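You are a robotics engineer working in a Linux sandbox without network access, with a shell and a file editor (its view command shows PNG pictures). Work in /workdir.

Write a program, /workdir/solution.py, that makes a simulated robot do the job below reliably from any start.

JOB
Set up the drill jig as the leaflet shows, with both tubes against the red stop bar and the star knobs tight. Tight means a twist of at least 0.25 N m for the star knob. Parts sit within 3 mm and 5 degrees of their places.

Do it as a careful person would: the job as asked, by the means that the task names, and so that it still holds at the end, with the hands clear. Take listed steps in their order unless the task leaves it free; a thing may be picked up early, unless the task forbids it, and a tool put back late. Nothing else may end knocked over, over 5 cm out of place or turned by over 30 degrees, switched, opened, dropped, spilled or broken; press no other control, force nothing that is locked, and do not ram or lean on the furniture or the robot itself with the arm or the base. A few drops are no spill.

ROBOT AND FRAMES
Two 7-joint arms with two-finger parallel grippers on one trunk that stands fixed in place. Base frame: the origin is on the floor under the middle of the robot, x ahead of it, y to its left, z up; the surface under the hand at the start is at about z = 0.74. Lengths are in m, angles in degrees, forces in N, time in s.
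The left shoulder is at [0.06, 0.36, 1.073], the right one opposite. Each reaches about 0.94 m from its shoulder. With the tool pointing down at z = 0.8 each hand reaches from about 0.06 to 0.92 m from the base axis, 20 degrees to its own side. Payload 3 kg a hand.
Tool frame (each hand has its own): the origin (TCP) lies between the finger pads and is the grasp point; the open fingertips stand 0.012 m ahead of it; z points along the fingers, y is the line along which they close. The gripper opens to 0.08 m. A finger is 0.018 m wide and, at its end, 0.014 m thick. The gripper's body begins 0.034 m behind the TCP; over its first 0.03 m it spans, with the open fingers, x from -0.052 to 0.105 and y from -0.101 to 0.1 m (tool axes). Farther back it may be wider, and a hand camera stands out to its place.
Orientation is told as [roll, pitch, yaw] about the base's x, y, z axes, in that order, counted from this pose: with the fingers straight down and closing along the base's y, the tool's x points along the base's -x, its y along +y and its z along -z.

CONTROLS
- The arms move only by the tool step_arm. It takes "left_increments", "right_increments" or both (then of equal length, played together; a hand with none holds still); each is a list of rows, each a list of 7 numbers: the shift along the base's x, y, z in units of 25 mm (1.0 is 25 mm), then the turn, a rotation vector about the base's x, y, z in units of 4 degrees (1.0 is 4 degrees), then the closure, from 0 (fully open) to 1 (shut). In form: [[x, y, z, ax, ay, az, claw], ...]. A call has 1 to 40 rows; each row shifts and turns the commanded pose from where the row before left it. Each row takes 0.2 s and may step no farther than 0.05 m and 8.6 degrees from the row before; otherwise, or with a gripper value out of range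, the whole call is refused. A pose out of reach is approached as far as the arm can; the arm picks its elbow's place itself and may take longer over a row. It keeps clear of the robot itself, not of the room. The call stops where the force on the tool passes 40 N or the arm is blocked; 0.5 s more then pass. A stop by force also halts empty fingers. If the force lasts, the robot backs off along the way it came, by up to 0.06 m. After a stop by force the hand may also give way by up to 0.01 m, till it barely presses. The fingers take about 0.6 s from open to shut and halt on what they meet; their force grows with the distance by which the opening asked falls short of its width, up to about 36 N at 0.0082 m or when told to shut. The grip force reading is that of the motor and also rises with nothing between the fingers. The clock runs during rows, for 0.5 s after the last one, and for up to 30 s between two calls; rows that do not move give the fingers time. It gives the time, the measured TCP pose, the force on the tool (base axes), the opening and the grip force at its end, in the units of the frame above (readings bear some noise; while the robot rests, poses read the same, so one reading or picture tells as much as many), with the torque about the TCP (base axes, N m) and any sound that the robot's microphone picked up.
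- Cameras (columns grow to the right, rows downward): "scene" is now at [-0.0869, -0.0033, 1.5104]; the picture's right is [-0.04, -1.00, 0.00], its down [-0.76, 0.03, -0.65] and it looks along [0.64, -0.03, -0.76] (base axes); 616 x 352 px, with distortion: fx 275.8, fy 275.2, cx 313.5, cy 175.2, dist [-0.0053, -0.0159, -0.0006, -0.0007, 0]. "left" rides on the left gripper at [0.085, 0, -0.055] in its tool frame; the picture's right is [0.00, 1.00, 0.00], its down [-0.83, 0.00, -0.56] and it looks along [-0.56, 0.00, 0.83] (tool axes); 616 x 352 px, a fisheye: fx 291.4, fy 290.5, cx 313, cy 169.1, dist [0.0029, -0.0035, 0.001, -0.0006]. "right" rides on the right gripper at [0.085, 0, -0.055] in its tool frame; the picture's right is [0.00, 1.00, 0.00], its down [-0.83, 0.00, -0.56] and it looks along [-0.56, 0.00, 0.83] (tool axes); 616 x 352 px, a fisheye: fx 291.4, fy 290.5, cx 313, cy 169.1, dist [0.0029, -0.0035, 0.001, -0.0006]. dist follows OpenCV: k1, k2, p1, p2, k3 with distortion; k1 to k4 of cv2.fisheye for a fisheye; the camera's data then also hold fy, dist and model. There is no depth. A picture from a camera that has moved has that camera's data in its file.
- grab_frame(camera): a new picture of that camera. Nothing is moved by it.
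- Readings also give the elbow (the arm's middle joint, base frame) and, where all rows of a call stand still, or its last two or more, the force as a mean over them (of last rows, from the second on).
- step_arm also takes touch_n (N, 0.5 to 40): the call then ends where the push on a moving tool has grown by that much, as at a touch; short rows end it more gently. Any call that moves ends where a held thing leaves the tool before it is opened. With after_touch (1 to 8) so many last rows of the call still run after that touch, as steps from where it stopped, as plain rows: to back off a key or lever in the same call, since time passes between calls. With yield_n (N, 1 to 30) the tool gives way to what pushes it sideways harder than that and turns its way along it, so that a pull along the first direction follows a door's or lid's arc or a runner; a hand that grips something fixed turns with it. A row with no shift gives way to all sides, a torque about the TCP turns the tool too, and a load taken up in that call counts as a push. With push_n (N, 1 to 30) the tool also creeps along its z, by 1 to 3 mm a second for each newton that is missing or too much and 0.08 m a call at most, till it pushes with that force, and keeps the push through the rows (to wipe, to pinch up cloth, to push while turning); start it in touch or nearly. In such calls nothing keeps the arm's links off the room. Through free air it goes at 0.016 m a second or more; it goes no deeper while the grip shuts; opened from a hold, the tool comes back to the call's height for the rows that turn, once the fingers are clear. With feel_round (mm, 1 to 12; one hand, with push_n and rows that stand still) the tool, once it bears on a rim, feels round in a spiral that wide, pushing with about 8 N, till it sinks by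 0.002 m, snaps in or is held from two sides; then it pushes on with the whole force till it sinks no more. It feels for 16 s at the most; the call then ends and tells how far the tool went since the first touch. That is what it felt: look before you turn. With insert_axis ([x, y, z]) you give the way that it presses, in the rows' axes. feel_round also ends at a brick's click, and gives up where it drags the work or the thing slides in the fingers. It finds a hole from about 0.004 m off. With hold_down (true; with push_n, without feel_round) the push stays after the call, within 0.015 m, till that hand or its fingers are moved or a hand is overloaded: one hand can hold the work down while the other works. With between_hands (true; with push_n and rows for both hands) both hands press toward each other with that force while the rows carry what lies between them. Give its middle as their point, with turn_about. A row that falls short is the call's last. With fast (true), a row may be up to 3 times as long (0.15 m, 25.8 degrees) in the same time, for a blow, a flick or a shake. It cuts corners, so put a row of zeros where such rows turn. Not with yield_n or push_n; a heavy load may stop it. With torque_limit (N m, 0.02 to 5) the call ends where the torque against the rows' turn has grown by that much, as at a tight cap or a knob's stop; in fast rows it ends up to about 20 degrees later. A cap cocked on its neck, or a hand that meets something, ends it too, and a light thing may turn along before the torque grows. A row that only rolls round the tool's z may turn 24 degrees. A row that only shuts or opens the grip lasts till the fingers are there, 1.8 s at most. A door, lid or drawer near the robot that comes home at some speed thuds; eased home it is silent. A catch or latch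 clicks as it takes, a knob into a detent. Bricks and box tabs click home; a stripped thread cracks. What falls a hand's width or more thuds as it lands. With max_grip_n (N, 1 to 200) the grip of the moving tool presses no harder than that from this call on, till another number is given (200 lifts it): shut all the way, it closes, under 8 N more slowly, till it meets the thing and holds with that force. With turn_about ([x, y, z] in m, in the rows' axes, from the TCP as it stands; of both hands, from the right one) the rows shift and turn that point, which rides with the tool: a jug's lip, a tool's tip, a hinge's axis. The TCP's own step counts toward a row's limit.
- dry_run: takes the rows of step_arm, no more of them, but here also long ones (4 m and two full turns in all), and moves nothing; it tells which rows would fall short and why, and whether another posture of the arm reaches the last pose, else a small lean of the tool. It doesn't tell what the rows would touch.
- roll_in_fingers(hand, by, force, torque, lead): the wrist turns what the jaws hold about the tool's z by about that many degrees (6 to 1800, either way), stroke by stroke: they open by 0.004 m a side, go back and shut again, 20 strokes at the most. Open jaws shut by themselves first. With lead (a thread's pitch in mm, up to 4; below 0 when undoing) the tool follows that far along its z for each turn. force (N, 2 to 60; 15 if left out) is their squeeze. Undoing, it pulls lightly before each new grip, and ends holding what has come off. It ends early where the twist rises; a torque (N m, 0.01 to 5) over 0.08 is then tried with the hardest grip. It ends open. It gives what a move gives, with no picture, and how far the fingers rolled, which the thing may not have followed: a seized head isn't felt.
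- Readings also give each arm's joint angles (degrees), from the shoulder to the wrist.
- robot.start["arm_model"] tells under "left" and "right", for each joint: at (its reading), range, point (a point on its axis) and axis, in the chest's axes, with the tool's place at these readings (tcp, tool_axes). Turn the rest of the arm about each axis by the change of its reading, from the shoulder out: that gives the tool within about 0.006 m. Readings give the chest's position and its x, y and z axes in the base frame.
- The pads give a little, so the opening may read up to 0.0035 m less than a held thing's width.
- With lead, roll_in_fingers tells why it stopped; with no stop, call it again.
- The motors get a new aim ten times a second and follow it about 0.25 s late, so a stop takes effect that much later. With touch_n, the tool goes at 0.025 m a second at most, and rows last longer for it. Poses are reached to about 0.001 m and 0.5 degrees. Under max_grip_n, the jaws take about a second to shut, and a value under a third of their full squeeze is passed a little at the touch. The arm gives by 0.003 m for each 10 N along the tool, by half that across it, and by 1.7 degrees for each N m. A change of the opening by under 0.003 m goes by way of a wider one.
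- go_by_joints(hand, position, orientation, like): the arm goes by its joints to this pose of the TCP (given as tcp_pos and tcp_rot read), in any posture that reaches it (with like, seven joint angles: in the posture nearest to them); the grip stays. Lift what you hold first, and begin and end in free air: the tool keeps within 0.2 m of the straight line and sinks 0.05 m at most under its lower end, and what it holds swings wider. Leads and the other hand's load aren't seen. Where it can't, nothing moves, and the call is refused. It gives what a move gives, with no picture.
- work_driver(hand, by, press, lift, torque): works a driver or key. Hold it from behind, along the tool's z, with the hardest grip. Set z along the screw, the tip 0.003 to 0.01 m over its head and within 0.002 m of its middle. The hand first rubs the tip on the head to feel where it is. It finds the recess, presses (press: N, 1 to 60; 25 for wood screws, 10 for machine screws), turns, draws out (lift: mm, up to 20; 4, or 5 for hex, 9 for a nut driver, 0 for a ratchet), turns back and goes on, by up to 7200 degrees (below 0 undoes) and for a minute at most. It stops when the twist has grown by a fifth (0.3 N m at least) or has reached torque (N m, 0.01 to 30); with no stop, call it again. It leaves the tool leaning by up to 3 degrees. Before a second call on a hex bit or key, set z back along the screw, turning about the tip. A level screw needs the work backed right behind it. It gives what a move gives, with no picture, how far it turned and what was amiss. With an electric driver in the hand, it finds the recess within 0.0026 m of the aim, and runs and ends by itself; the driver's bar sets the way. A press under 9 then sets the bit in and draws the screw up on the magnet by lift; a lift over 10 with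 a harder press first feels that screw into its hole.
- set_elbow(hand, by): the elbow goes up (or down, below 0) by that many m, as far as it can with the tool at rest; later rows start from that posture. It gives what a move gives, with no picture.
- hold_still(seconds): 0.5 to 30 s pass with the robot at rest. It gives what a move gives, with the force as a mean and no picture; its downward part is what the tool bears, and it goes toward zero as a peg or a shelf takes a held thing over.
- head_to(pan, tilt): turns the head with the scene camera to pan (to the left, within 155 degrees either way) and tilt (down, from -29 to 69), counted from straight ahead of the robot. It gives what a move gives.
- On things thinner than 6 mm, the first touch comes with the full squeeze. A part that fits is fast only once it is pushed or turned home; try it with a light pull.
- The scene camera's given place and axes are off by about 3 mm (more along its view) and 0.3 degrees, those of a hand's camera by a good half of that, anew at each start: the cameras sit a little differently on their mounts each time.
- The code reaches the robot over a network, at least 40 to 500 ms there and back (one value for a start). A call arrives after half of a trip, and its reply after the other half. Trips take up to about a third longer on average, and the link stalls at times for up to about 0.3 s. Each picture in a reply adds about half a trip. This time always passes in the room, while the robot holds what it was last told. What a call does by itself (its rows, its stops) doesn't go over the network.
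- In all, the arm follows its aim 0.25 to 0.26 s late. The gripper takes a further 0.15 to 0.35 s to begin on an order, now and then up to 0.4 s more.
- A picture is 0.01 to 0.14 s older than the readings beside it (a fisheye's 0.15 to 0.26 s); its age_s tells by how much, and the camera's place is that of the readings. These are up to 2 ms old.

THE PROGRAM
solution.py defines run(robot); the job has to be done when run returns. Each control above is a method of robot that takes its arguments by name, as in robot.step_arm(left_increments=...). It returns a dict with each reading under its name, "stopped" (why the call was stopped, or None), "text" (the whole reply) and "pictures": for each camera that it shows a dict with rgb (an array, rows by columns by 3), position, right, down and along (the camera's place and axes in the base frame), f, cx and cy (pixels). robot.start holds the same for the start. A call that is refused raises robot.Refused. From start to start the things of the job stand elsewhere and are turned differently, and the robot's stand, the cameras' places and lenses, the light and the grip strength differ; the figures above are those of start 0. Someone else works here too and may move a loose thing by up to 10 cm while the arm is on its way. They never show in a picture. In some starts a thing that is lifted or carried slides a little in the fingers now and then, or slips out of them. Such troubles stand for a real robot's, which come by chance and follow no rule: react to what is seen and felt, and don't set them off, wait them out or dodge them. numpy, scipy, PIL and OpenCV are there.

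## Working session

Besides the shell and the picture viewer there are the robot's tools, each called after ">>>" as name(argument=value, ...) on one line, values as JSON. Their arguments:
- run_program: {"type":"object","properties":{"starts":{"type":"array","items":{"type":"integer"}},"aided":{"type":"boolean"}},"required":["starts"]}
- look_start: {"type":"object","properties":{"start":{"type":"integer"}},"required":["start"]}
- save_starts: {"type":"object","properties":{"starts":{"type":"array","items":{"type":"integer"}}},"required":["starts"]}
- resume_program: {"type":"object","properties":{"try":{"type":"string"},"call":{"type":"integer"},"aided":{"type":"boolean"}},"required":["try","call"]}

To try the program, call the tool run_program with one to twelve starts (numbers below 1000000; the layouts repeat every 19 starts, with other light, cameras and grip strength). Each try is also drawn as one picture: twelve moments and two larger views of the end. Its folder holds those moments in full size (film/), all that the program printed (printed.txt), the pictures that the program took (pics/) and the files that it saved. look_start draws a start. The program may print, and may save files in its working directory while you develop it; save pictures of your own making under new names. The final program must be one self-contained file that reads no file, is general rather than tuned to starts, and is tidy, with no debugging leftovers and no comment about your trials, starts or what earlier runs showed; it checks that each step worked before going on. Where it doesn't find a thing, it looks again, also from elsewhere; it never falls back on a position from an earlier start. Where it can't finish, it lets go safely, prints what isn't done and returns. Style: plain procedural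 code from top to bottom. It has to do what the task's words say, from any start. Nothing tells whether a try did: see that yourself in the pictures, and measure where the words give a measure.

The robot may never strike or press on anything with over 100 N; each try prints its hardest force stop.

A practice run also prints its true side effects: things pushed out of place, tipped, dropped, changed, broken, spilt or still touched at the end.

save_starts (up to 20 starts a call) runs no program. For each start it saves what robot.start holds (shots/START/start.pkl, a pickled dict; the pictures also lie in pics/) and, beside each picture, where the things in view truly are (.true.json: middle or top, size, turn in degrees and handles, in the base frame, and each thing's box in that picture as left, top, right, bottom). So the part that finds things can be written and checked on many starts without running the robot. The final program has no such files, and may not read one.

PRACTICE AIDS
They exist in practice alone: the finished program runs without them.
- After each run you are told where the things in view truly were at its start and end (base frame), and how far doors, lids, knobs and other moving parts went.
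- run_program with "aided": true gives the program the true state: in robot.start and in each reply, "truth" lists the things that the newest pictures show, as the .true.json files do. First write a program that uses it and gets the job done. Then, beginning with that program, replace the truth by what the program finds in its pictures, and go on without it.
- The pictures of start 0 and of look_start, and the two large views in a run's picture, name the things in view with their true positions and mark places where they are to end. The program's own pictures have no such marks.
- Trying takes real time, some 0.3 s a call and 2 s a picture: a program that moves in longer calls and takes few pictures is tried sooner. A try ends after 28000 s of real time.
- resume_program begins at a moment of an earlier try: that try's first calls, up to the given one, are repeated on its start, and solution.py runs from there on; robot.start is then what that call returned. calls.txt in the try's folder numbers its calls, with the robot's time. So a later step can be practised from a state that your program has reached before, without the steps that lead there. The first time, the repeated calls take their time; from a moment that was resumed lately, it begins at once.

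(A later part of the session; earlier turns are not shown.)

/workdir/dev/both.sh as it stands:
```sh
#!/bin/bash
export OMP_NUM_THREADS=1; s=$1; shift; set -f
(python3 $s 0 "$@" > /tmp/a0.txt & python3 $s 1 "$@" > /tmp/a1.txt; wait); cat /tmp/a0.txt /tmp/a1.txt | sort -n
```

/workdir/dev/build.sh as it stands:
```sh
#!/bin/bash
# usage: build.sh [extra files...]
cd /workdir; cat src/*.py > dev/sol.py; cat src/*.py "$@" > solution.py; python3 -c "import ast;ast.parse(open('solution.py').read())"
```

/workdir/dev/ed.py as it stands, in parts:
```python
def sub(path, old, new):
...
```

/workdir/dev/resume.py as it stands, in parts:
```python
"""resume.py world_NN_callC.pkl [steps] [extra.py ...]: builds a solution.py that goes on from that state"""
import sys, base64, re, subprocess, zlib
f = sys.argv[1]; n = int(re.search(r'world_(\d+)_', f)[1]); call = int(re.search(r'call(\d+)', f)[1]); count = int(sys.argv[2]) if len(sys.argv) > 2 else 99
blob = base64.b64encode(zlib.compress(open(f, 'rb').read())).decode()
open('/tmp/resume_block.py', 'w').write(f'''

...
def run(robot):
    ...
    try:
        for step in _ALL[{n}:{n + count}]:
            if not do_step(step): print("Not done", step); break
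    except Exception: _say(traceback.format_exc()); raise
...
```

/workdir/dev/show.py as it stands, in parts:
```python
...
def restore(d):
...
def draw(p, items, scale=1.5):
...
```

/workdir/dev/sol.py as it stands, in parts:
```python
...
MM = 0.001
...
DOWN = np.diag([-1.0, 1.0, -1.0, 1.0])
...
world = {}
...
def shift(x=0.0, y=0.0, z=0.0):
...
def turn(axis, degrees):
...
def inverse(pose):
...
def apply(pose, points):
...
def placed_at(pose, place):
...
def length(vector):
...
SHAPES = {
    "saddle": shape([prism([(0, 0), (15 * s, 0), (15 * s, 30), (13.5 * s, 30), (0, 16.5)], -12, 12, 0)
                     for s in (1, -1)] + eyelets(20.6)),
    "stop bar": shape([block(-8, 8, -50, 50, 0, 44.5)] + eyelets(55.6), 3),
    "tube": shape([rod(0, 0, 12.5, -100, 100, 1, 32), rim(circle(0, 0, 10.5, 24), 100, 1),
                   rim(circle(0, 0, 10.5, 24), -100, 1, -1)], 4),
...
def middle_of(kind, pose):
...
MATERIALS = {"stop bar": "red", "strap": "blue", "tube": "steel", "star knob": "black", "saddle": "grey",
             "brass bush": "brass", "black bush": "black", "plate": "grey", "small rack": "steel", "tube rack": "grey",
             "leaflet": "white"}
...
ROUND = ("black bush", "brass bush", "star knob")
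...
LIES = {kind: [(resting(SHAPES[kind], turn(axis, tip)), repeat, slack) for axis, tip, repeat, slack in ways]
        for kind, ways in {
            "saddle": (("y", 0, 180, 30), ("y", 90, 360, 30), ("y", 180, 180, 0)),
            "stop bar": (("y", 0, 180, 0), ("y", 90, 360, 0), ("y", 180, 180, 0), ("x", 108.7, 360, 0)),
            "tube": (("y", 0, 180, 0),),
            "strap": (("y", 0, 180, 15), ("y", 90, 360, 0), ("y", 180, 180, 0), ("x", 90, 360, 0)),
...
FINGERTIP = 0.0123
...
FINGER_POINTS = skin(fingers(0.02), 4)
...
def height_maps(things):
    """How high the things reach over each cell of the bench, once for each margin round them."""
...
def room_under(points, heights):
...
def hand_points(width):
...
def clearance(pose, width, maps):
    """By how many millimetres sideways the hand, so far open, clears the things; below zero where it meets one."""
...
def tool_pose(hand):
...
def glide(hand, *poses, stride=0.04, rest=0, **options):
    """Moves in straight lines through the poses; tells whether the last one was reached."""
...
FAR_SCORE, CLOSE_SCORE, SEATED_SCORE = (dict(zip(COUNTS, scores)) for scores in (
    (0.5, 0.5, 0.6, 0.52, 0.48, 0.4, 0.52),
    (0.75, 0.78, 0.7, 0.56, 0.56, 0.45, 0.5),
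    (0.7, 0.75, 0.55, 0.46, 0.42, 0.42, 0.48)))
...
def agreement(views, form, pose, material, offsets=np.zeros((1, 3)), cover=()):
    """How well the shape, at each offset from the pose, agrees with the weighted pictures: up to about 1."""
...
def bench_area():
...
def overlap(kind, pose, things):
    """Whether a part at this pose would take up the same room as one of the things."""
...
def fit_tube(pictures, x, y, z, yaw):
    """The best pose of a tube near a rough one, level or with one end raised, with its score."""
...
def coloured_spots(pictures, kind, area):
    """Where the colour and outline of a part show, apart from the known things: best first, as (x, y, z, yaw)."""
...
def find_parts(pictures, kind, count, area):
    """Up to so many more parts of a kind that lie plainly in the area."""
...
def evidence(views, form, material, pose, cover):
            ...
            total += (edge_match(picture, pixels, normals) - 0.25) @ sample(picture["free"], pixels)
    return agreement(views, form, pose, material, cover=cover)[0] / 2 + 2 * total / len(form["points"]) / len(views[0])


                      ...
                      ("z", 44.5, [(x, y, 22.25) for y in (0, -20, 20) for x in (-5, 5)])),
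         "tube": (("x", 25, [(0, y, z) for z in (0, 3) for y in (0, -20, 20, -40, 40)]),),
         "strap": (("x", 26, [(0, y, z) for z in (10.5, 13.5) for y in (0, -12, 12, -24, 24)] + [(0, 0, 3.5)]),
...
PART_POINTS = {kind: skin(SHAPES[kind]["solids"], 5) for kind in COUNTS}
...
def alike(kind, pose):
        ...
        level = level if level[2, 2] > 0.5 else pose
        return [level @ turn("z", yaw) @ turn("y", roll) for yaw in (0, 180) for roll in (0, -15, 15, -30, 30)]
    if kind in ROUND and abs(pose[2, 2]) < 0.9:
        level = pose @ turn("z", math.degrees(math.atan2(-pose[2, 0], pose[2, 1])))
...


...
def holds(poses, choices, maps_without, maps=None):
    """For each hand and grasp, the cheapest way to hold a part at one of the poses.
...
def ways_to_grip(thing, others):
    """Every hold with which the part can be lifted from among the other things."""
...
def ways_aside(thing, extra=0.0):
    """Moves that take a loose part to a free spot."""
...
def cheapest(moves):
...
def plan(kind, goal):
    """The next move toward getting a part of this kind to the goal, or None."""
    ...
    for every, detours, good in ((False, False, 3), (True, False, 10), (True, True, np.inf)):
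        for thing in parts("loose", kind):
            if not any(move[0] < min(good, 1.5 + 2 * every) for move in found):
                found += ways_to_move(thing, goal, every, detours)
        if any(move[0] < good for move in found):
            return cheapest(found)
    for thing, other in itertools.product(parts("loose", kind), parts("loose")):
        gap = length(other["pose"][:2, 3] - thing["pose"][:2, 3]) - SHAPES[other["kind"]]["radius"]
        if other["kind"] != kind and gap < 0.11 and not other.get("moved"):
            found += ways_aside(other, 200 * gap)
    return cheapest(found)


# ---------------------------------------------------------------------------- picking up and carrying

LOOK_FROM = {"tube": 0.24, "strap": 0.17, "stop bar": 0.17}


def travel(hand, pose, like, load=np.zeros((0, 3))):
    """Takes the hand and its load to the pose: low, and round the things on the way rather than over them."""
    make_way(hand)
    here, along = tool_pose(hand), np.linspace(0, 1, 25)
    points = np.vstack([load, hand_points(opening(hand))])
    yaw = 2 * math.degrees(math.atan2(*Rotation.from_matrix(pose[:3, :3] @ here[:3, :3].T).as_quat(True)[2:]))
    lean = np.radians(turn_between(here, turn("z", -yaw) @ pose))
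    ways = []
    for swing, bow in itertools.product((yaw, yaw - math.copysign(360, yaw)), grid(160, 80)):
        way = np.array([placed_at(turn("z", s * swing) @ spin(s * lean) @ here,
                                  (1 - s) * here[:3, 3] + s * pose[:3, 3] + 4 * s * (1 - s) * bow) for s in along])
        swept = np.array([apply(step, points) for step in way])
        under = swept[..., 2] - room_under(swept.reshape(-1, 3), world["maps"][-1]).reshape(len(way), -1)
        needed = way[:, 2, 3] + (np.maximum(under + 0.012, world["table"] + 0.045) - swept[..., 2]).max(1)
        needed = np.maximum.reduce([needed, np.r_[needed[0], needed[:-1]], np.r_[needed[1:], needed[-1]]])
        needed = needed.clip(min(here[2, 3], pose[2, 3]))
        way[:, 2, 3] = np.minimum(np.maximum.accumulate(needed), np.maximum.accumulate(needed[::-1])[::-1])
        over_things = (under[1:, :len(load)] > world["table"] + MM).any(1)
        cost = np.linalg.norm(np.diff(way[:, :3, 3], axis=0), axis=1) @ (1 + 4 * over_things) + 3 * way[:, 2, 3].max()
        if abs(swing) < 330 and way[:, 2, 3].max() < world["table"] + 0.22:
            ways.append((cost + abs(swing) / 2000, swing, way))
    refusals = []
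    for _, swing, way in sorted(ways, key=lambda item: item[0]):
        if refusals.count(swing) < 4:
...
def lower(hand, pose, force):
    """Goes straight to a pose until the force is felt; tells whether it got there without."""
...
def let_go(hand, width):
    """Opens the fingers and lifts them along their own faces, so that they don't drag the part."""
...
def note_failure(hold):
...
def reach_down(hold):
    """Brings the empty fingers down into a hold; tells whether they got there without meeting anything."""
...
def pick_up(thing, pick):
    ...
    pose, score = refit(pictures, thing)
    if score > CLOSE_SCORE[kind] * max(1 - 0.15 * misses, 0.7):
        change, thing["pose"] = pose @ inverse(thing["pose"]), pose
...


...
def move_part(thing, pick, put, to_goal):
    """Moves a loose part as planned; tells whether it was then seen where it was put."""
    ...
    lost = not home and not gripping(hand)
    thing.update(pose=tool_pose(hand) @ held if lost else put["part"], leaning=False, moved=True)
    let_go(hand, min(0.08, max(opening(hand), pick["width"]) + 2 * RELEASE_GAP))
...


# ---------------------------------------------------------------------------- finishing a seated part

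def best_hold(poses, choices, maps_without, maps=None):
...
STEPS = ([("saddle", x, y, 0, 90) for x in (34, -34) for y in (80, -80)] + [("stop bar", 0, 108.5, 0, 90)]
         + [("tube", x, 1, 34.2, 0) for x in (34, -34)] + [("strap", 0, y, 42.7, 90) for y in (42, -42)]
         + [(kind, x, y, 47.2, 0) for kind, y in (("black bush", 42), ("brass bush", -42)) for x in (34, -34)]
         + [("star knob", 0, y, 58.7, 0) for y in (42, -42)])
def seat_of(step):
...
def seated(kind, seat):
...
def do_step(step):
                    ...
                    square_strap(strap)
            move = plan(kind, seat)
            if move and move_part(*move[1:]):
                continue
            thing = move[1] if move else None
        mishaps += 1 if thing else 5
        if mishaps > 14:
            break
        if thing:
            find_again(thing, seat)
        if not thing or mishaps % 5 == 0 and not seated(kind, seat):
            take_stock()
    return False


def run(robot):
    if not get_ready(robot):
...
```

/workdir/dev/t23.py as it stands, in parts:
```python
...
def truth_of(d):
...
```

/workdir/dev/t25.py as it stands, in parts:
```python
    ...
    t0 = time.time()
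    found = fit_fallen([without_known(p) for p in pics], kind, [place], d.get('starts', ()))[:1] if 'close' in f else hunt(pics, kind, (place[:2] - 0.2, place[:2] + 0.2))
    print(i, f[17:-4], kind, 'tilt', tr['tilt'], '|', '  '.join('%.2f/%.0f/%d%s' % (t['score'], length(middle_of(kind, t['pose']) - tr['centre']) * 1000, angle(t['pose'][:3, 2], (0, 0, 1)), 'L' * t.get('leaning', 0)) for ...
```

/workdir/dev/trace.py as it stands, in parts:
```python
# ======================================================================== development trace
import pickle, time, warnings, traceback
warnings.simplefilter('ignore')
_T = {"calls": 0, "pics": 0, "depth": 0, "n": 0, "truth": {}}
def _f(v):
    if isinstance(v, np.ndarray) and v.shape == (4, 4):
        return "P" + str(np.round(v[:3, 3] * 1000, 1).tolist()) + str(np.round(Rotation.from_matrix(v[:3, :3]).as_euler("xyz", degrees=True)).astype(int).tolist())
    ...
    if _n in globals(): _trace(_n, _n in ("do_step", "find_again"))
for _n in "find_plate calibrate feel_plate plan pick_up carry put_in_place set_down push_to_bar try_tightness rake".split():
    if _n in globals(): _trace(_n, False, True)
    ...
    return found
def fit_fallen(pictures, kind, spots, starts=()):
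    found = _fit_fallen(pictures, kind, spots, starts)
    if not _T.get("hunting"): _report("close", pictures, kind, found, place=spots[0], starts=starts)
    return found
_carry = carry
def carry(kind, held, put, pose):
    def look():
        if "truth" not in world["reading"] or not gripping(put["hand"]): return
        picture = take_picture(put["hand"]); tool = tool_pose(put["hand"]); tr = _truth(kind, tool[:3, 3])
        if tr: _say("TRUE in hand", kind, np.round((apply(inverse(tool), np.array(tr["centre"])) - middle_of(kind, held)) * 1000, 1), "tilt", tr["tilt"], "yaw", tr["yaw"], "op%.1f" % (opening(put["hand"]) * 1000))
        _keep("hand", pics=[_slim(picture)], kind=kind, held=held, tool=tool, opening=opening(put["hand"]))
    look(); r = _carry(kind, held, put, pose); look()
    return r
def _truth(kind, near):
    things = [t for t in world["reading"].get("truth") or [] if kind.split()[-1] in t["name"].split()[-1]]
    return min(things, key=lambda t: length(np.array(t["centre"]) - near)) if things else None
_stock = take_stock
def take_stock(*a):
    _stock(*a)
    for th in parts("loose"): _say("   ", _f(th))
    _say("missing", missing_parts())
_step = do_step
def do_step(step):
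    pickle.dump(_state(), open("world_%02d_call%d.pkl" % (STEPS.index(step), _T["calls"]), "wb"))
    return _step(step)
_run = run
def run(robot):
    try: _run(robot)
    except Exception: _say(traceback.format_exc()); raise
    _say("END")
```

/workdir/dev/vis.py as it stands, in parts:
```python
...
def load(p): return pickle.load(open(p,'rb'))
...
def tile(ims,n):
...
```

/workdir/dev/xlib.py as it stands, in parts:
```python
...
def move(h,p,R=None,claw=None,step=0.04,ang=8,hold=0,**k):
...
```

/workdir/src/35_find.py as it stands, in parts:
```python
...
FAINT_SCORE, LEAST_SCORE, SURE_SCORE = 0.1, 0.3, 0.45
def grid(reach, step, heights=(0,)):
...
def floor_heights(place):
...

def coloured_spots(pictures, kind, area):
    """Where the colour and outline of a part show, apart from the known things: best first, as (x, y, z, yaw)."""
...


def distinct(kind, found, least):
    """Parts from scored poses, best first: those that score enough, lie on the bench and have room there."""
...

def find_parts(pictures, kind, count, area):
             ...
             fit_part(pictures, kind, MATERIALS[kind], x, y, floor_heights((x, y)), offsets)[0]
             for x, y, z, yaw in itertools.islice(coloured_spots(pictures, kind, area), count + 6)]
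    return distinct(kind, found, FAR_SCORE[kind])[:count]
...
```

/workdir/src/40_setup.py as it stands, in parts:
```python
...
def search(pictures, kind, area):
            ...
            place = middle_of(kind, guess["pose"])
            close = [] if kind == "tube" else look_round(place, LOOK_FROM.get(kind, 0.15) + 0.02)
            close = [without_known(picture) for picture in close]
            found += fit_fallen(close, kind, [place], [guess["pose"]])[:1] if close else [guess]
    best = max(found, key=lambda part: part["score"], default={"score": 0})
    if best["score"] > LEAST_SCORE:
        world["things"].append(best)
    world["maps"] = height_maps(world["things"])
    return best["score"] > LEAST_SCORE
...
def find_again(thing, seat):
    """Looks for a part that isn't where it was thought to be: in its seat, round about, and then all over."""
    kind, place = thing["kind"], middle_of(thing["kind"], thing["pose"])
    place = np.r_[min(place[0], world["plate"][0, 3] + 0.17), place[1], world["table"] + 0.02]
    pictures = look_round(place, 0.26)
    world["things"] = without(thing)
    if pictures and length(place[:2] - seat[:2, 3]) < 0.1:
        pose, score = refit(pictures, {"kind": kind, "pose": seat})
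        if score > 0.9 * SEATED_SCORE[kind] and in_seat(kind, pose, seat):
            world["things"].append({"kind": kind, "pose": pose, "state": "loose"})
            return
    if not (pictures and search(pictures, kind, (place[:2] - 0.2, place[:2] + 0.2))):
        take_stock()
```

```bash
cd /workdir/dev && sed -n '151,200p' ../runs/022_start39/log.txt | grep -v "loose.*\]$\|TRUE in" | cut -c1-170 | head -24; cat > t31.py <<'EOF'
import sys, pickle, numpy as np, cv2
from sol import *
from show import restore, draw
from t23 import truth_of
from vis import tile
ims=[]
for f in ('022_start39/hunt_359','022_start39/hunt_375'):
    d=pickle.load(open('../runs/%s.pkl'%f,'rb')); pics=restore(d); tr,place=truth_of(d)
    spots=list(itertools.islice(coloured_spots(pics,'tube',d['area']),14))
    print(f,tr['centre'],tr['yaw'])
    fits=[fit_tube(pics,*s) for s in spots]
    print([('%.0f,%.0f'%(length(np.array(s[:2])-tr['centre'][:2])*1000,(s[2]-0.74)*1000),'%.2f/%.0f%s'%(sc,length(p[:3,3]-tr['centre'])*1000,'!'*overlap('tube',p,world['things']))) for s,(sc,p) in zip(spots,fits)])
    best=max(fits,key=lambda a:a[0])
    ims+=[draw(p,[('tube',best[1],(0,255,0))],0.8) for p in pics]
cv2.imwrite('../my/h4.png',tile(ims,3))
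EOF
python3 t31.py
```

```text
    [344 620s] DROPPED at row 6 RP[-8.4, -224.8, 87.7][1, 16, 90] F[0.7, -0.6, -0.4] op0.0 g34
   [344 620s] carry  -> False 
  [344 620s] put_in_place  -> False 
 [346 622s] move_part  -> False 
 [346 622s] find_again (tube:looseP[662.1, -127.1, 838.7][-16, 1, -1], P[637.3, 100.2, 790.2][0, 0, 0])
  [359 640s] hunt tube TRUE [-65, -258, 10] tilt 124 | 0.73/1.7/0
 [359 640s] find_again  -> None 
 [359 640s] plan  -> (0.00644, tube:looseP[605.9, -159.8, 767.2][0, 0, 36], {right c0.0 w25/45 P[605.9, -159.7, 771.7][0, 0, -54]}, {right c0.0 w25/32 P[637.3, 100.2, 794
 [359 640s] move_part 
   [363 647s] refit tube 1 moved [0.3 0.7 0. ] [-0.  -0.  -0.1] score 0.66 P[606.2, -159.1, 767.2][0, 0, 36]
  [363 647s] pick_up  -> None 
 [363 647s] move_part  -> False 
 [363 647s] find_again (tube:looseP[605.9, -159.8, 767.2][0, 0, 36], P[637.3, 100.2, 790.2][0, 0, 0])
  [375 667s] hunt tube TRUE [-65, -258, 10] tilt 124 | 
  [375 667s] take_stock 
  [418 722s] take_stock  -> None cpu13
  [418 722s] missing {}
 [418 722s] find_again  -> None cpu15
 [418 722s] plan  -> (0.00819, tube:looseP[606.3, -159.9, 769.9][0, 0, 36], {right c0.0 w25/45 P[606.3, -159.8, 774.4][0, 0, -54]}, {right c0.0 w25/32 P[637.3, 100.2, 794
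 [418 722s] move_part 
   [423 742s] refit tube 1 moved [-1.9 -0.2 -0. ] [ 0.   0.  -0.4] score 0.61 P[604.4, -160.0, 769.9][0, 0, 36]
   [428 754s] step_arm {'touch_n': 5} RP[-65.9, -259.3, 18.4][0, 0, -54] F[0.1, 0.6, 0.8] op44.8 g0  
  [429 757s] pick_up  -> P[0.2, 0.0, 4.7][-180, 0, -90] 
    [431 757s] dry_run: {'stopped': None, 'text': 'right hand would fall short: row 11, 12, 13, 14, 15, 16, 17, 18, 19, 20, 21, 22, 23, 24, 25, 
022_start39/hunt_359 [0.605, -0.159, 0.766] -54.0
[('243,70', '0.60/255'), ('262,48', '0.55/263'), ('263,28', '0.61/273!'), ('271,48', '0.57/277'), ('267,13', '0.59/275!'), ('61,13', '0.54/68!'), ('284,48', '0.57/290'), ('240,70', '0.53/236'), ('259,70', '0.60/265'), ('2,28', '0.73/2'), ('214,28', '0.56/210!'), ('56,28', '0.53/64!'), ('248,13', '0.52/257!'), ('216,13', '0.56/213!')]
022_start39/hunt_375 [0.605, -0.159, 0.766] -54.0
[('64,13', '0.56/69!'), ('60,28', '0.56/68!'), ('2,28', '0.67/2'), ('4,13', '0.52/5'), ('218,70', '0.72/239'), ('73,13', '0.55/67!'), ('197,28', '0.46/206'), ('1,48', '0.49/13'), ('56,48', '0.43/59'), ('43,13', '0.43/45!'), ('197,48', '0.49/204'), ('26,13', '0.42/32!'), ('35,28', '0.41/33'), ('179,28', '0.48/176')]
```

View /workdir/my/h4.png

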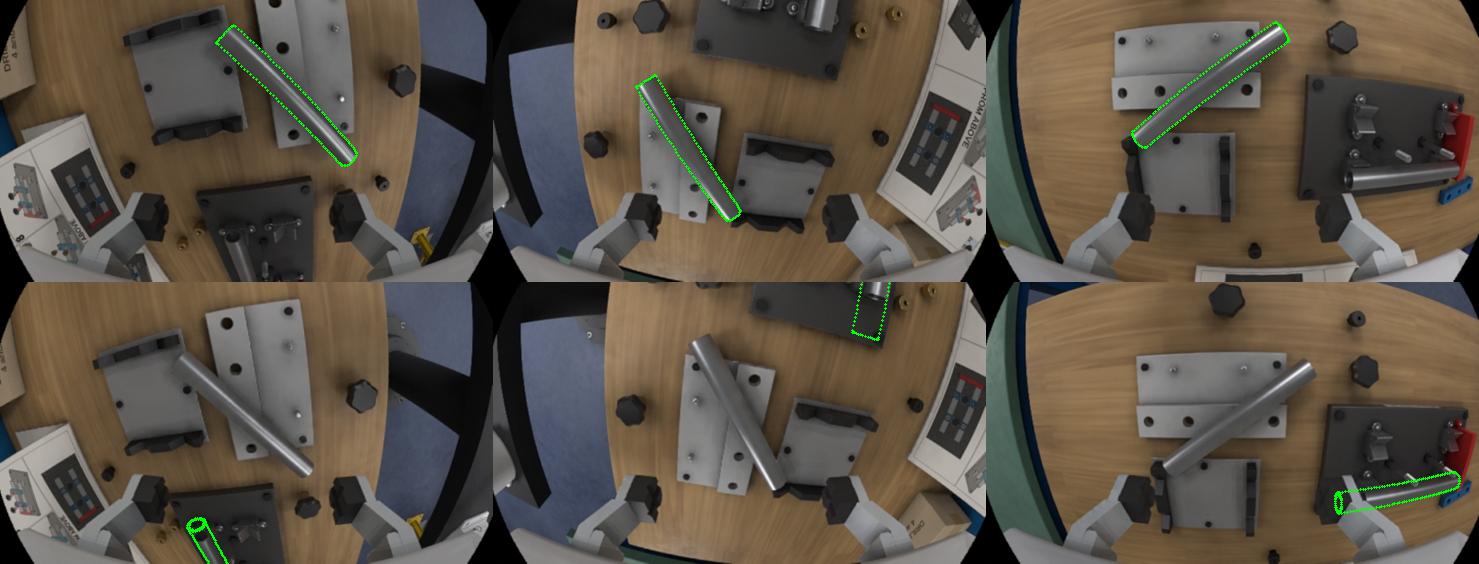

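```bash
cd /workdir/dev && python3 - <<'EOF'
from ed import sub
s=open('/workdir/src/35_find.py').read()
i=s.index('def coloured_spots('); j=s.index('def distinct(')
s=s[:i]+'''def coloured_spots(pictures, kind, area, things, rises=(0,)):
    """Where the colour and outline of a part show, apart from the things: best first, as (x, y, z, yaw)."""
    rest, repeat, _ = LIES[kind][0]
    heights = (0.013, 0.028) if kind == "tube" else (0.7 * SHAPES[kind]["corners"][:, 2].max(),)
    yaws = range(0, repeat, 4 if kind == "tube" else 12)
    spots = [item for height, rise in itertools.product(heights, rises) for item in
             spot(pictures, SHAPES[kind], MATERIALS[kind], world["table"] + height + rise, yaws, area, 40)]
    for _, x, y, z, yaw in sorted(spots, reverse=True):
        rough = shift(x, y, z if kind == "tube" else floor_heights((x, y))[-1]) @ turn("z", yaw) @ rest
        if not overlap(kind, rough, things):
            yield x, y, z, yaw


'''+s[j:]
s=s.replace('coloured_spots(pictures, kind, area), count + 6)','coloured_spots(pictures, kind, area, world["things"]), count + 6)')
open('/workdir/src/35_find.py','w').write(s)
s=open('/workdir/src/37_hunt.py').read()
i=s.index('def fit_fallen(')
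s=s[:i]+'''def fit_fallen(pictures, kind, spots, starts=()):
    """Parts of a kind near the spots, best first, whether they lie flat or lean on something."""
    form, material = SHAPES[kind], "not wood" if kind in ("saddle", "star knob") else MATERIALS[kind]
    pictures = [without_known(picture) for picture in pictures]
    heights = height_maps(world["things"])[1]
    found, leaning = [], []
    for x, y, *rough in spots:
        views, cover = best_views(pictures, np.array([x, y, world["table"] + 0.02])), cover_near(world["things"], (x, y))
        if kind == "tube":
            flat, free = [fit_tube(pictures, x, y, *rough)[1]] if rough else [], []
        else:
            floors = floor_heights((x, y))
            top = min(world["table"] + 0.08, -room_under(grid(form["radius"] / MM, 3) + (x, y, 0), heights).min())
            flat, raised = ([pose for _, pose in fit_part(pictures, kind, material, x, y, levels, grid(14, 2))]
                            for levels in (floors, np.arange(floors[-1] + 0.014, top + 0.004, 0.014)))
            free = flat[:5] + raised[:2]
        free = [tumble(views, form, material, start, cover) for start in free + list(starts)]
        found += [(evidence(views, form, material, pose, cover) - doubt, pose) for poses, doubt in ((flat, 0), (free, 0.08))
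                  for pose in poses if room_under(apply(pose, PART_POINTS[kind]), heights).min() < 4 * MM]
        leaning += free
    return [dict(part, leaning=kind != "tube" and any(part["pose"] is pose for pose in leaning))
            for part in distinct(kind, found, FAINT_SCORE)]


def hunt(pictures, kind, area):
    """The likeliest places in the area for a part that isn't among the known things."""
    its_like = [thing for thing in world["things"] if thing["kind"] == kind]
    if kind == "tube":
        spots = list(itertools.islice(coloured_spots(pictures, kind, area, its_like, (0, 0.035)), 30))
    else:
        spots = list(itertools.islice(coloured_spots(pictures, kind, area, world["things"]), 3))
        spots += odd_spots([without_known(picture) for picture in pictures], area, 500 * SHAPES[kind]["radius"])[:6]
    return fit_fallen(pictures, kind, spots)[:3]


'''
open('/workdir/src/37_hunt.py','w').write(s)
sub('40_setup.py','''            close = [] if kind == "tube" else look_round(place, LOOK_FROM.get(kind, 0.15) + 0.02)
            close = [without_known(picture) for picture in close]
            found += fit_fallen(close, kind, [place], [guess["pose"]])[:1] if close else [guess]''','''            close = look_round(place, LOOK_FROM.get(kind, 0.15) + 0.02)
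            found += fit_fallen(close, kind, [place[:2]], [guess["pose"]])[:1] if close else [guess]''')
sub('/workdir/dev/t25.py','fit_fallen([without_known(p) for p in pics], kind, [place],','fit_fallen(pics, kind, [place[:2]],')
sub('/workdir/dev/trace.py','place=spots[0], starts','place=np.r_[spots[0][:2], 0.76], starts')
EOF
./build.sh dev/trace.py;  time ./both.sh t25.py '022_start45/hunt_569.pkl' '022_start45/hunt_617.pkl' '022_start39/hunt_3*.pkl' '022_start47/hunt_3*.pkl' '022_start47/hunt_408.pkl' old
```

```text
0 45/hunt_569 tube tilt 106 | 0.51/3/9  0.17/200/0
1 45/hunt_617 tube tilt 11 | 0.58/2/0  0.15/225/18  0.12/240/16
2 39/hunt_359 tube tilt 124 | 0.39/2/0  0.18/208/15  0.12/56/12
3 39/hunt_375 tube tilt 124 | 0.25/2/0  0.21/241/4  0.13/203/7
4 47/hunt_326 tube tilt 80 | 0.38/3/10  0.13/211/2
5 47/hunt_377 tube tilt 40 | 0.37/2/8  0.19/167/2  0.13/257/8
6 47/hunt_408 tube tilt 98 | 0.40/3/8  0.17/214/6  0.13/203/7
7 21/drop_127 saddle tilt 0 | 0.77/1/0  0.36/213/63L  0.28/226/63L
8 21/drop_156 saddle tilt 90 | 0.41/1/89
9 21/drop_187 saddle tilt 90 | 0.62/1/89  0.38/143/67L  0.25/269/10L
10 21/drop_219 saddle tilt 90 | 0.64/114/90  0.45/1/89  0.23/260/89
11 21/drop_254 stop bar tilt 0 | 0.99/1/0
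12 21/drop_284 tube tilt 16 | 0.18/2/0
13 21/drop_315 tube tilt 2 | 0.46/2/0  0.16/227/4  0.16/133/10
14 21/drop_345 strap tilt 90 | 0.94/1/90
15 27/drop_336 strap tilt 90 | 0.96/2/89
16 27/drop_370 black bush tilt 90 | 0.51/2/89  0.15/246/143L  0.11/64/179
17 27/drop_398 black bush tilt 0 | 0.62/2/0  0.17/117/68L  0.10/37/179
18 27/drop_427 brass bush tilt 0 | 0.50/2/0  0.19/132/89  0.12/271/90
19 27/drop_457 brass bush tilt 90 | 0.44/144/0  0.35/7/179  0.26/123/0
20 27/drop_487 star knob tilt 180 | 0.48/2/179  0.19/244/179  0.16/93/83L
21 27/drop_520 star knob tilt 165 | 0.48/165/179  0.26/164/53L  0.24/178/54L
22 31/drop_434 black bush tilt 90 | 0.15/1/90  0.11/163/179  0.11/152/0
23 31/drop_470 black bush tilt 180 | 0.27/1/179  0.11/81/90  0.10/226/40L
24 31/drop_500 brass bush tilt 90 | 0.39/0/89
25 31/drop_529 star knob tilt 68 | 0.45/2/67
26 31/drop_558 star knob tilt 0 | 0.52/2/0  0.47/78/67  0.11/143/67
27 34/drop_233 stop bar tilt 90 | 0.92/2/90  0.16/213/33L  0.16/49/108
28 34/drop_260 tube tilt 9 | 0.52/2/8  0.23/145/0  0.20/158/1
29 34/drop_295 tube tilt 34 | 0.47/1/3  0.40/201/9  0.32/184/0
30 34/drop_326 strap tilt 14 | 1.04/2/14L
31 34/drop_355 strap tilt 92 | 0.93/118/14L  0.27/26/91L  0.22/152/109L
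32 34/drop_383 black bush tilt 90 | 0.17/151/145L  0.17/160/179  0.16/93/179
33 34/drop_412 black bush tilt 90 | 0.38/2/89  0.22/152/89  0.13/184/179
34 34/drop_441 brass bush tilt 90 | 0.27/2/89  0.15/98/179  0.14/109/179
35 35/drop_475 black bush tilt 180 | 0.64/2/179  0.12/58/179
36 35/drop_502 brass bush tilt 0 | 0.63/1/0  0.25/113/179  0.13/234/22L
37 35/drop_530 brass bush tilt 90 | 0.31/1/89  0.23/257/144L
38 35/drop_560 star knob tilt 68 | 0.35/2/67  0.13/419/0  0.12/223/68
39 35/drop_590 star knob tilt 180 | 0.46/2/179  0.19/203/21L  0.18/232/67
40 44/drop_123 saddle tilt 0 | 0.50/1/0  0.32/198/65L  0.20/271/135L
41 44/drop_157 saddle tilt 0 | 0.75/1/0  0.43/165/0  0.21/146/72L
42 44/drop_187 saddle tilt 0 | 0.70/166/0  0.57/1/0  0.51/131/90
43 44/drop_216 stop bar tilt 68 | 0.74/2/67L
44 44/drop_251 tube tilt 34 | 0.57/2/0  0.17/213/1  0.16/107/1
45 44/drop_281 tube tilt 1 | 0.40/2/0  0.13/152/5
46 44/drop_316 strap tilt 166 | 0.83/1/165L  0.27/264/119L  0.15/176/89
47 32/find_169 saddle tilt 90 | 0.46/1/89  0.13/228/170L
48 52/find_264 stop bar tilt 87 | 0.84/2/97L  0.11/256/142L
49 34/find_730 star knob tilt 67 | 0.52/2/68  0.15/160/179  0.12/16/0
real	4m34.409s
user	8m57.187s
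sys	0m0.253s
```

```bash
cd /workdir/dev && python3 - <<'EOF'
from ed import sub
sub('37_hunt.py','''    return agreement(views, form, pose, material, cover=cover)[0] / 2 + 2 * total / len(form["points"]) / len(views[0])
''','''    total /= len(views[0]) * (len(form["points"]) - 0.85 * form["smooth"].sum())
    return agreement(views, form, pose, material, cover=cover)[0] / 2 + 2 * total
''')
sub('50_plan.py','''[(0, y, z) for z in (0, 3) for y in (0, -20, 20, -40, 40)]''','''[(0, y, z) for z in (0, 3, 5) for y in (0, -20, 20, -40, 40, -60, 60)]''')
sub('50_plan.py','for roll in (0, -15, 15, -30, 30)]\n    if kind in ROUND','for roll in (0, -8, 8, -18, 18, -30, 30)]\n    if kind in ROUND')
sub('50_plan.py','''    for thing, other in itertools.product(parts("loose", kind), parts("loose")):
        gap = length(other["pose"][:2, 3] - thing["pose"][:2, 3]) - SHAPES[other["kind"]]["radius"]
        if other["kind"] != kind and gap < 0.11 and not other.get("moved"):
            found += ways_aside(other, 200 * gap)
    return cheapest(found)
''','''    for thing in parts("loose", kind):
        if not thing.get("moved"):
            found += ways_aside(thing)
        if not found and ways_to_grip(thing, parts("fixed") + parts("fitted")):
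            for other in parts("loose"):
                gap = min(length(other["pose"][:2, 3] - pose[:2, 3]) for pose in (thing["pose"], goal))
                gap -= SHAPES[other["kind"]]["radius"]
                if other["kind"] != kind and gap < 0.11 and not other.get("moved"):
                    found += ways_aside(other, 200 * gap)
    return cheapest(found)


def crowding(points, heights):
    """How closely a part with these points is hemmed in once it has dropped onto what is under it."""
    points = points - (0, 0, max(0, room_under(points, heights).min()))
    around = (points[::len(points) // 40, None] + grid(36, 12)).reshape(-1, 3)
    around[:, 2] = points[:, 2].min() + 2 * MM
    return (-room_under(around, heights)).clip(0, 0.03).mean() / MM


def way_to_sweep(thing):
    """A stroke of the shut fingertips that brings a part into the open: as a hold, with its sinking and its way.

    The fingertips either push the part from behind or press on its top and drag it.
    """
    maps, points = height_maps(without(thing)), apply(thing["pose"], PART_POINTS[thing["kind"]])
    middle, tips = middle_of(thing["kind"], thing["pose"]), hand_points(0)[:len(FINGER_POINTS)]
    caught = np.sum(room_under(points, maps[0]) < -3 * MM)
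    strokes = []
    for yaw in range(0, 360, 15):
        way = turn("z", yaw)[:3, 0]
        for far in np.arange(5, 71, 5) * MM:
            if np.sum(room_under(points + far * way, maps[0]) < -3 * MM) > caught + 2:
                break
            if far > 12 * MM:
                end = middle + far * way
                strokes.append((crowding(points + far * way, maps[0]) + 40 * length(end[:2] - (0.5, 0)) ** 3 + 10 * far, yaw, far))
    for _, yaw, far in sorted(strokes)[:60]:
        way, local = turn("z", yaw)[:3, 0], apply(turn("z", -yaw), points - middle)
        top = middle[2] + local[np.abs(local[:, :2]).max(1) < 9 * MM, 2].max()
        behind = local[np.abs(local[:, 1]) < 12 * MM, 0].min() - 5 * MM
        choices = []
        for twist, tilt in itertools.product(range(0, 360, 45), (0, -20, 20, -35, 35)):
            attitude = turn("z", twist) @ turn("y", tilt) @ DOWN
            tip = apply(attitude, tips[tips[:, 2] > FINGERTIP - MM])
            lowest = tip[tip[:, 2] < tip[:, 2].min() + MM].mean(0)
            starts = [(np.r_[middle[:2], top + 6 * MM] - lowest, 7 * MM, far)]
            starts += [(np.r_[middle[:2] + (behind - ((tip - lowest) @ way).max()) * way[:2], height] - lowest, 0, far + 5 * MM)
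                       for height in np.arange(points[:, 2].min() + 4 * MM, top - 3 * MM, 5 * MM)]
            for place, sink, stroke in starts:
                tool = placed_at(attitude, place)
                if all(clearance(shift(*(s * stroke * way - (0, 0, sink))) @ tool, 0, maps) >= 2 for s in np.linspace(0, 1, 5)):
                    cost = 1.5 if sink else 100 * (place[2] + lowest[2] - points[:, 2].min())
                    choices.append(((len(choices), sink, *stroke * way), tool, 0, cost))
        options = holds([np.eye(4)], choices, world["maps"])
        if options:
            hold = min(options.values(), key=lambda hold: hold["cost"])
            return dict(hold, opening=0), hold["name"][1], np.array(hold["name"][2:])
    return None
''')
sub('60_handle.py','''# ---------------------------------------------------------------------------- finishing a seated part
''','''def sweep(thing):
    """Moves a part that can't be gripped toward the open with the fingertips; tells whether that was tried."""
    stroke = way_to_sweep(thing)
    if stroke is None:
        return False
    hold, sink, way = stroke
    hand = hold["hand"]
    if reach_down(hold):
        if sink:
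            lower(hand, shift(z=-sink - 4 * MM) @ hold["tool"], 4)
        start = tool_pose(hand)
        glide(hand, shift(*way) @ start, stride=3 * MM, touch_n=12)
        thing["pose"] = shift(*(tool_pose(hand) - start)[:3, 3]) @ thing["pose"]
        let_go(hand, 0)
        note_failure(hold)
        world["maps"] = height_maps(world["things"])
    return True


# ---------------------------------------------------------------------------- finishing a seated part
''')
sub('60_handle.py','''    if score > CLOSE_SCORE[kind] * max(1 - 0.15 * misses, 0.7):''','''    if score > CLOSE_SCORE[kind] * (0.6 if thing.get("fallen") else max(1 - 0.15 * misses, 0.7)):''')
sub('40_setup.py','''        world["things"].append(best)
''','''        world["things"].append(dict(best, fallen=True))
''')
sub('60_handle.py','leaning=False, moved=True)','leaning=False, fallen=False, moved=True)')
sub('40_setup.py','''    """Looks for a part that isn't where it was thought to be: in its seat, round about, and then all over."""
''','''    """Looks for a part that isn't where it was thought to be: in its seat, round about, and then all over.

    Tells whether it was found.
    """
    known = len(world["things"])
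''')
sub('40_setup.py','''"state": "loose"})
            return
    if not (pictures and search(pictures, kind, (place[:2] - 0.2, place[:2] + 0.2))):
        take_stock()
''','''"state": "loose"})
            return True
    if not (pictures and search(pictures, kind, (place[:2] - 0.2, place[:2] + 0.2))):
        take_stock()
    return len(world["things"]) >= known
''')
s=open('/workdir/src/70_job.py').read()
i=s.index('            move = plan(kind, seat)'); j=s.index('def run(robot)')
s=s[:i]+'''            move = plan(kind, seat)
            if move and move_part(*move[1:]):
                continue
            thing = move[1] if move else next((part for part in parts("loose", kind) if sweep(part)), None)
        mishaps += 1 if thing else 5
        if mishaps > 14 or thing and not find_again(thing, seat):
            break
        if not thing or mishaps % 5 == 0 and not seated(kind, seat):
            take_stock()
    return False


'''+s[j:]
open('/workdir/src/70_job.py','w').write(s)
sub('/workdir/dev/trace.py','try_tightness rake','try_tightness sweep way_to_sweep')
EOF
./build.sh dev/trace.py; cat t17.py; cat > t32.py <<'EOF'
import sys, glob, pickle, time, numpy as np
from sol import *
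for f in ('022_start39','022_start43','022_start47','022_start48','022_start49'):
    last=sorted(glob.glob('../runs/%s/survey_*.pkl'%f),key=lambda s:int(s.split('_')[-1][:-4]))[-1]
    d=pickle.load(open(last,'rb')); world.clear(); world.update(d['world'])
    from show import restore
    pics=restore(d)
    for kind,count in missing_parts().items(): world['things']+=find_parts(pics,kind,count,bench_area())
    world['maps']=height_maps(world['things'])
    n=len(parts('fitted')); kind=STEPS[n][0]
    t0=time.time(); move=plan(kind,seat_of(STEPS[n])); t1=time.time()
    print(f,kind,[np.round(apply(inverse(world['plate']),middle_of(kind,t['pose']))*1000) for t in parts('loose',kind)],'plan',move and (round(move[0],1),move[1]['kind'],move[2]['name'],move[4]),'%.0fs'%(t1-t0))
    for t in parts('loose',kind):
        s=way_to_sweep(t)
        if s: print('   sweep',s[0]['hand'],np.round(apply(inverse(world['plate']),s[0]['tool'][:3,3])*1000),np.round(Rotation.from_matrix((s[0]['tool']@DOWN)[:3,:3]).as_euler('xyz',degrees=True)),s[1],np.round(s[2]*1000),'%.0fs'%(time.time()-t1))
        else: print('   no sweep','%.0fs'%(time.time()-t1))
EOF
OMP_NUM_THREADS=1 python3 t32.py
```

```text
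from data import *
import time,sys
def seat(x,y,z,yaw): return world["plate"]@shift(x*MM,y*MM,z*MM)@turn("z",yaw)
def load_layout(i):
    f=sorted(glob.glob(f'/workdir/runs/01[012]_start{i}/survey.pkl'))[-1]
    world.clear(); world.update(pickle.load(open(f,'rb'))['world'])
    world['things']=pickle.load(open(f'/tmp/things{i}.pkl','rb')); world['failures']=[]
def simulate(tag,before=None):
    line=f'{tag}:'; stuck=[]; t0=time.time(); world['maps']=height_maps(world['things'])
    for th in parts('loose'):
        n=max(i for i,s in enumerate(STEPS) if s[0]==th['kind'])
        built=parts('fixed')+[dict(kind=s[0],pose=seat(*s[1:])) for s in STEPS[:n]]
        m=height_maps(built)
        if not holds(alike(th['kind'],th['pose']),grasps(th['kind'],False),m,height_maps(built+[th])) and not ways_to_grip(th,built):
            world['maps']=height_maps(world['things']); r=cheapest(ways_aside(th)); line+=f" EARLY {th['kind'][:3]} {bool(r)}"
            if r: th['pose']=r[3]['part']
    for kind,*s in STEPS:
        if before: before(kind)
        for _ in range(6):
            t=time.time(); r=plan(kind,seat(*s))
            if r is None:
                line+=f' {kind}:NONE'; stuck.append((kind,height_maps(world['things'])[0],[th['pose'][:3,3] for th in parts('loose',kind)]))
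                if parts('loose',kind): parts('loose',kind)[0].update(pose=seat(*s),state='fitted')
                break
            cost,thing,pick,put,final=r
            tp,tq=angle(pick['tool'][:3,2],(0,0,-1)),angle(put['tool'][:3,2],(0,0,-1))
            if cost>3 or not final:
                line+=f" {thing['kind'][:3]}{pick['hand'][0].upper()}{cost:.0f}/t{tp:.0f},{tq:.0f}/w{pick['width']*1000:.0f},{pick['opening']*1000:.0f}"+('' if final else '>')+(f'[{time.time()-t:.0f}s]' if time.time()-t>5 else '')
            thing['pose']=put['part']
            if final: thing['state']='fitted'; break
        else: line+=' LOOP'
    print(line,f'({time.time()-t0:.0f}s)',flush=True)
    return stuck
def stuck_image(tag,m0,marks):
    im=cv2.applyColorMap(np.clip((m0-world['table'])*3000,0,255).astype(np.uint8),cv2.COLORMAP_TURBO)
    for p in marks:
        r,c=cells_of(p); cv2.circle(im,(int(c),int(r)),22,(255,255,255),1)
    im=np.ascontiguousarray(im[80:380,90:710][::-1,::-1]); cv2.putText(im,str(tag),(5,20),0,0.6,(255,255,255)); return im
if __name__=='__main__':
    for i in map(int,sys.argv[1:]):
        load_layout(i); simulate(i)
022_start39 brass bush [array([ 64., -62.,   9.])] plan None 5s
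   sweep left [ 64. -62.  37.] [0. 0. 0.] 0.007 [ 63. -17.   0.] 0s
022_start43 saddle [array([102., -47.,  -4.])] plan None 2s
   sweep left [102. -47.  26.] [  0.   0. -45.] 0.007 [34. -9.  0.] 0s
022_start47 brass bush [array([ 197., -277.,   -7.])] plan None 4s
   sweep right [ 201. -275.   23.] [  0. -20.  45.] 0.007 [-39.  10.   0.] 0s
022_start48 stop bar [array([-14., 174.,  -8.])] plan None 3s
   sweep left [-13. 174.  18.] [ 0.  0. 45.] 0.007 [-9. 34.  0.] 0s
022_start49 tube [array([-105., -247.,    3.])] plan (np.float64(3.0), 'tube', (0, (0, -20, 3), 0), True) 1s
   sweep right [-105. -247.   34.] [  0.   0. -45.] 0.007 [-25.   0.   0.] 0s
```

```bash
cd /workdir/dev && python3 - <<'EOF'
s=open('resume.py').read()
i=s.index('f = sys.argv[1]'); j=s.index("open('/tmp/resume_block.py'")
s=s[:i]+'''import pickle
f = sys.argv[1]; w = pickle.load(open(f, 'rb')); w = w.get('world', w)
n = sum(t['state'] == 'fitted' for t in w['things']); call = int(re.search(r'(\\d+)\\.pkl', f)[1]); count = int(sys.argv[2]) if len(sys.argv) > 2 else 99
blob = base64.b64encode(zlib.compress(pickle.dumps(w))).decode()
'''+s[j:]
s=s.replace('''    try:
        for step''','''    try:
        if missing_parts(): take_stock()
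        for step''')
open('resume.py','w').write(s)
EOF
cd ..; ls runs/022_start39/world_1[12]* runs/022_start43/survey* runs/022_start48/survey* runs/022_start47/survey*; python3 dev/resume.py runs/022_start39/world_12_*.pkl 1
```

```text
runs/022_start39/world_11_call766.pkl
runs/022_start39/world_12_call852.pkl
runs/022_start43/survey_092.pkl
runs/022_start43/survey_581.pkl
runs/022_start43/survey_623.pkl
runs/022_start47/survey_092.pkl
runs/022_start47/survey_1063.pkl
runs/022_start47/survey_1111.pkl
runs/022_start48/survey_092.pkl
runs/022_start48/survey_397.pkl
runs/022_start48/survey_461.pkl
resume at call 852
```

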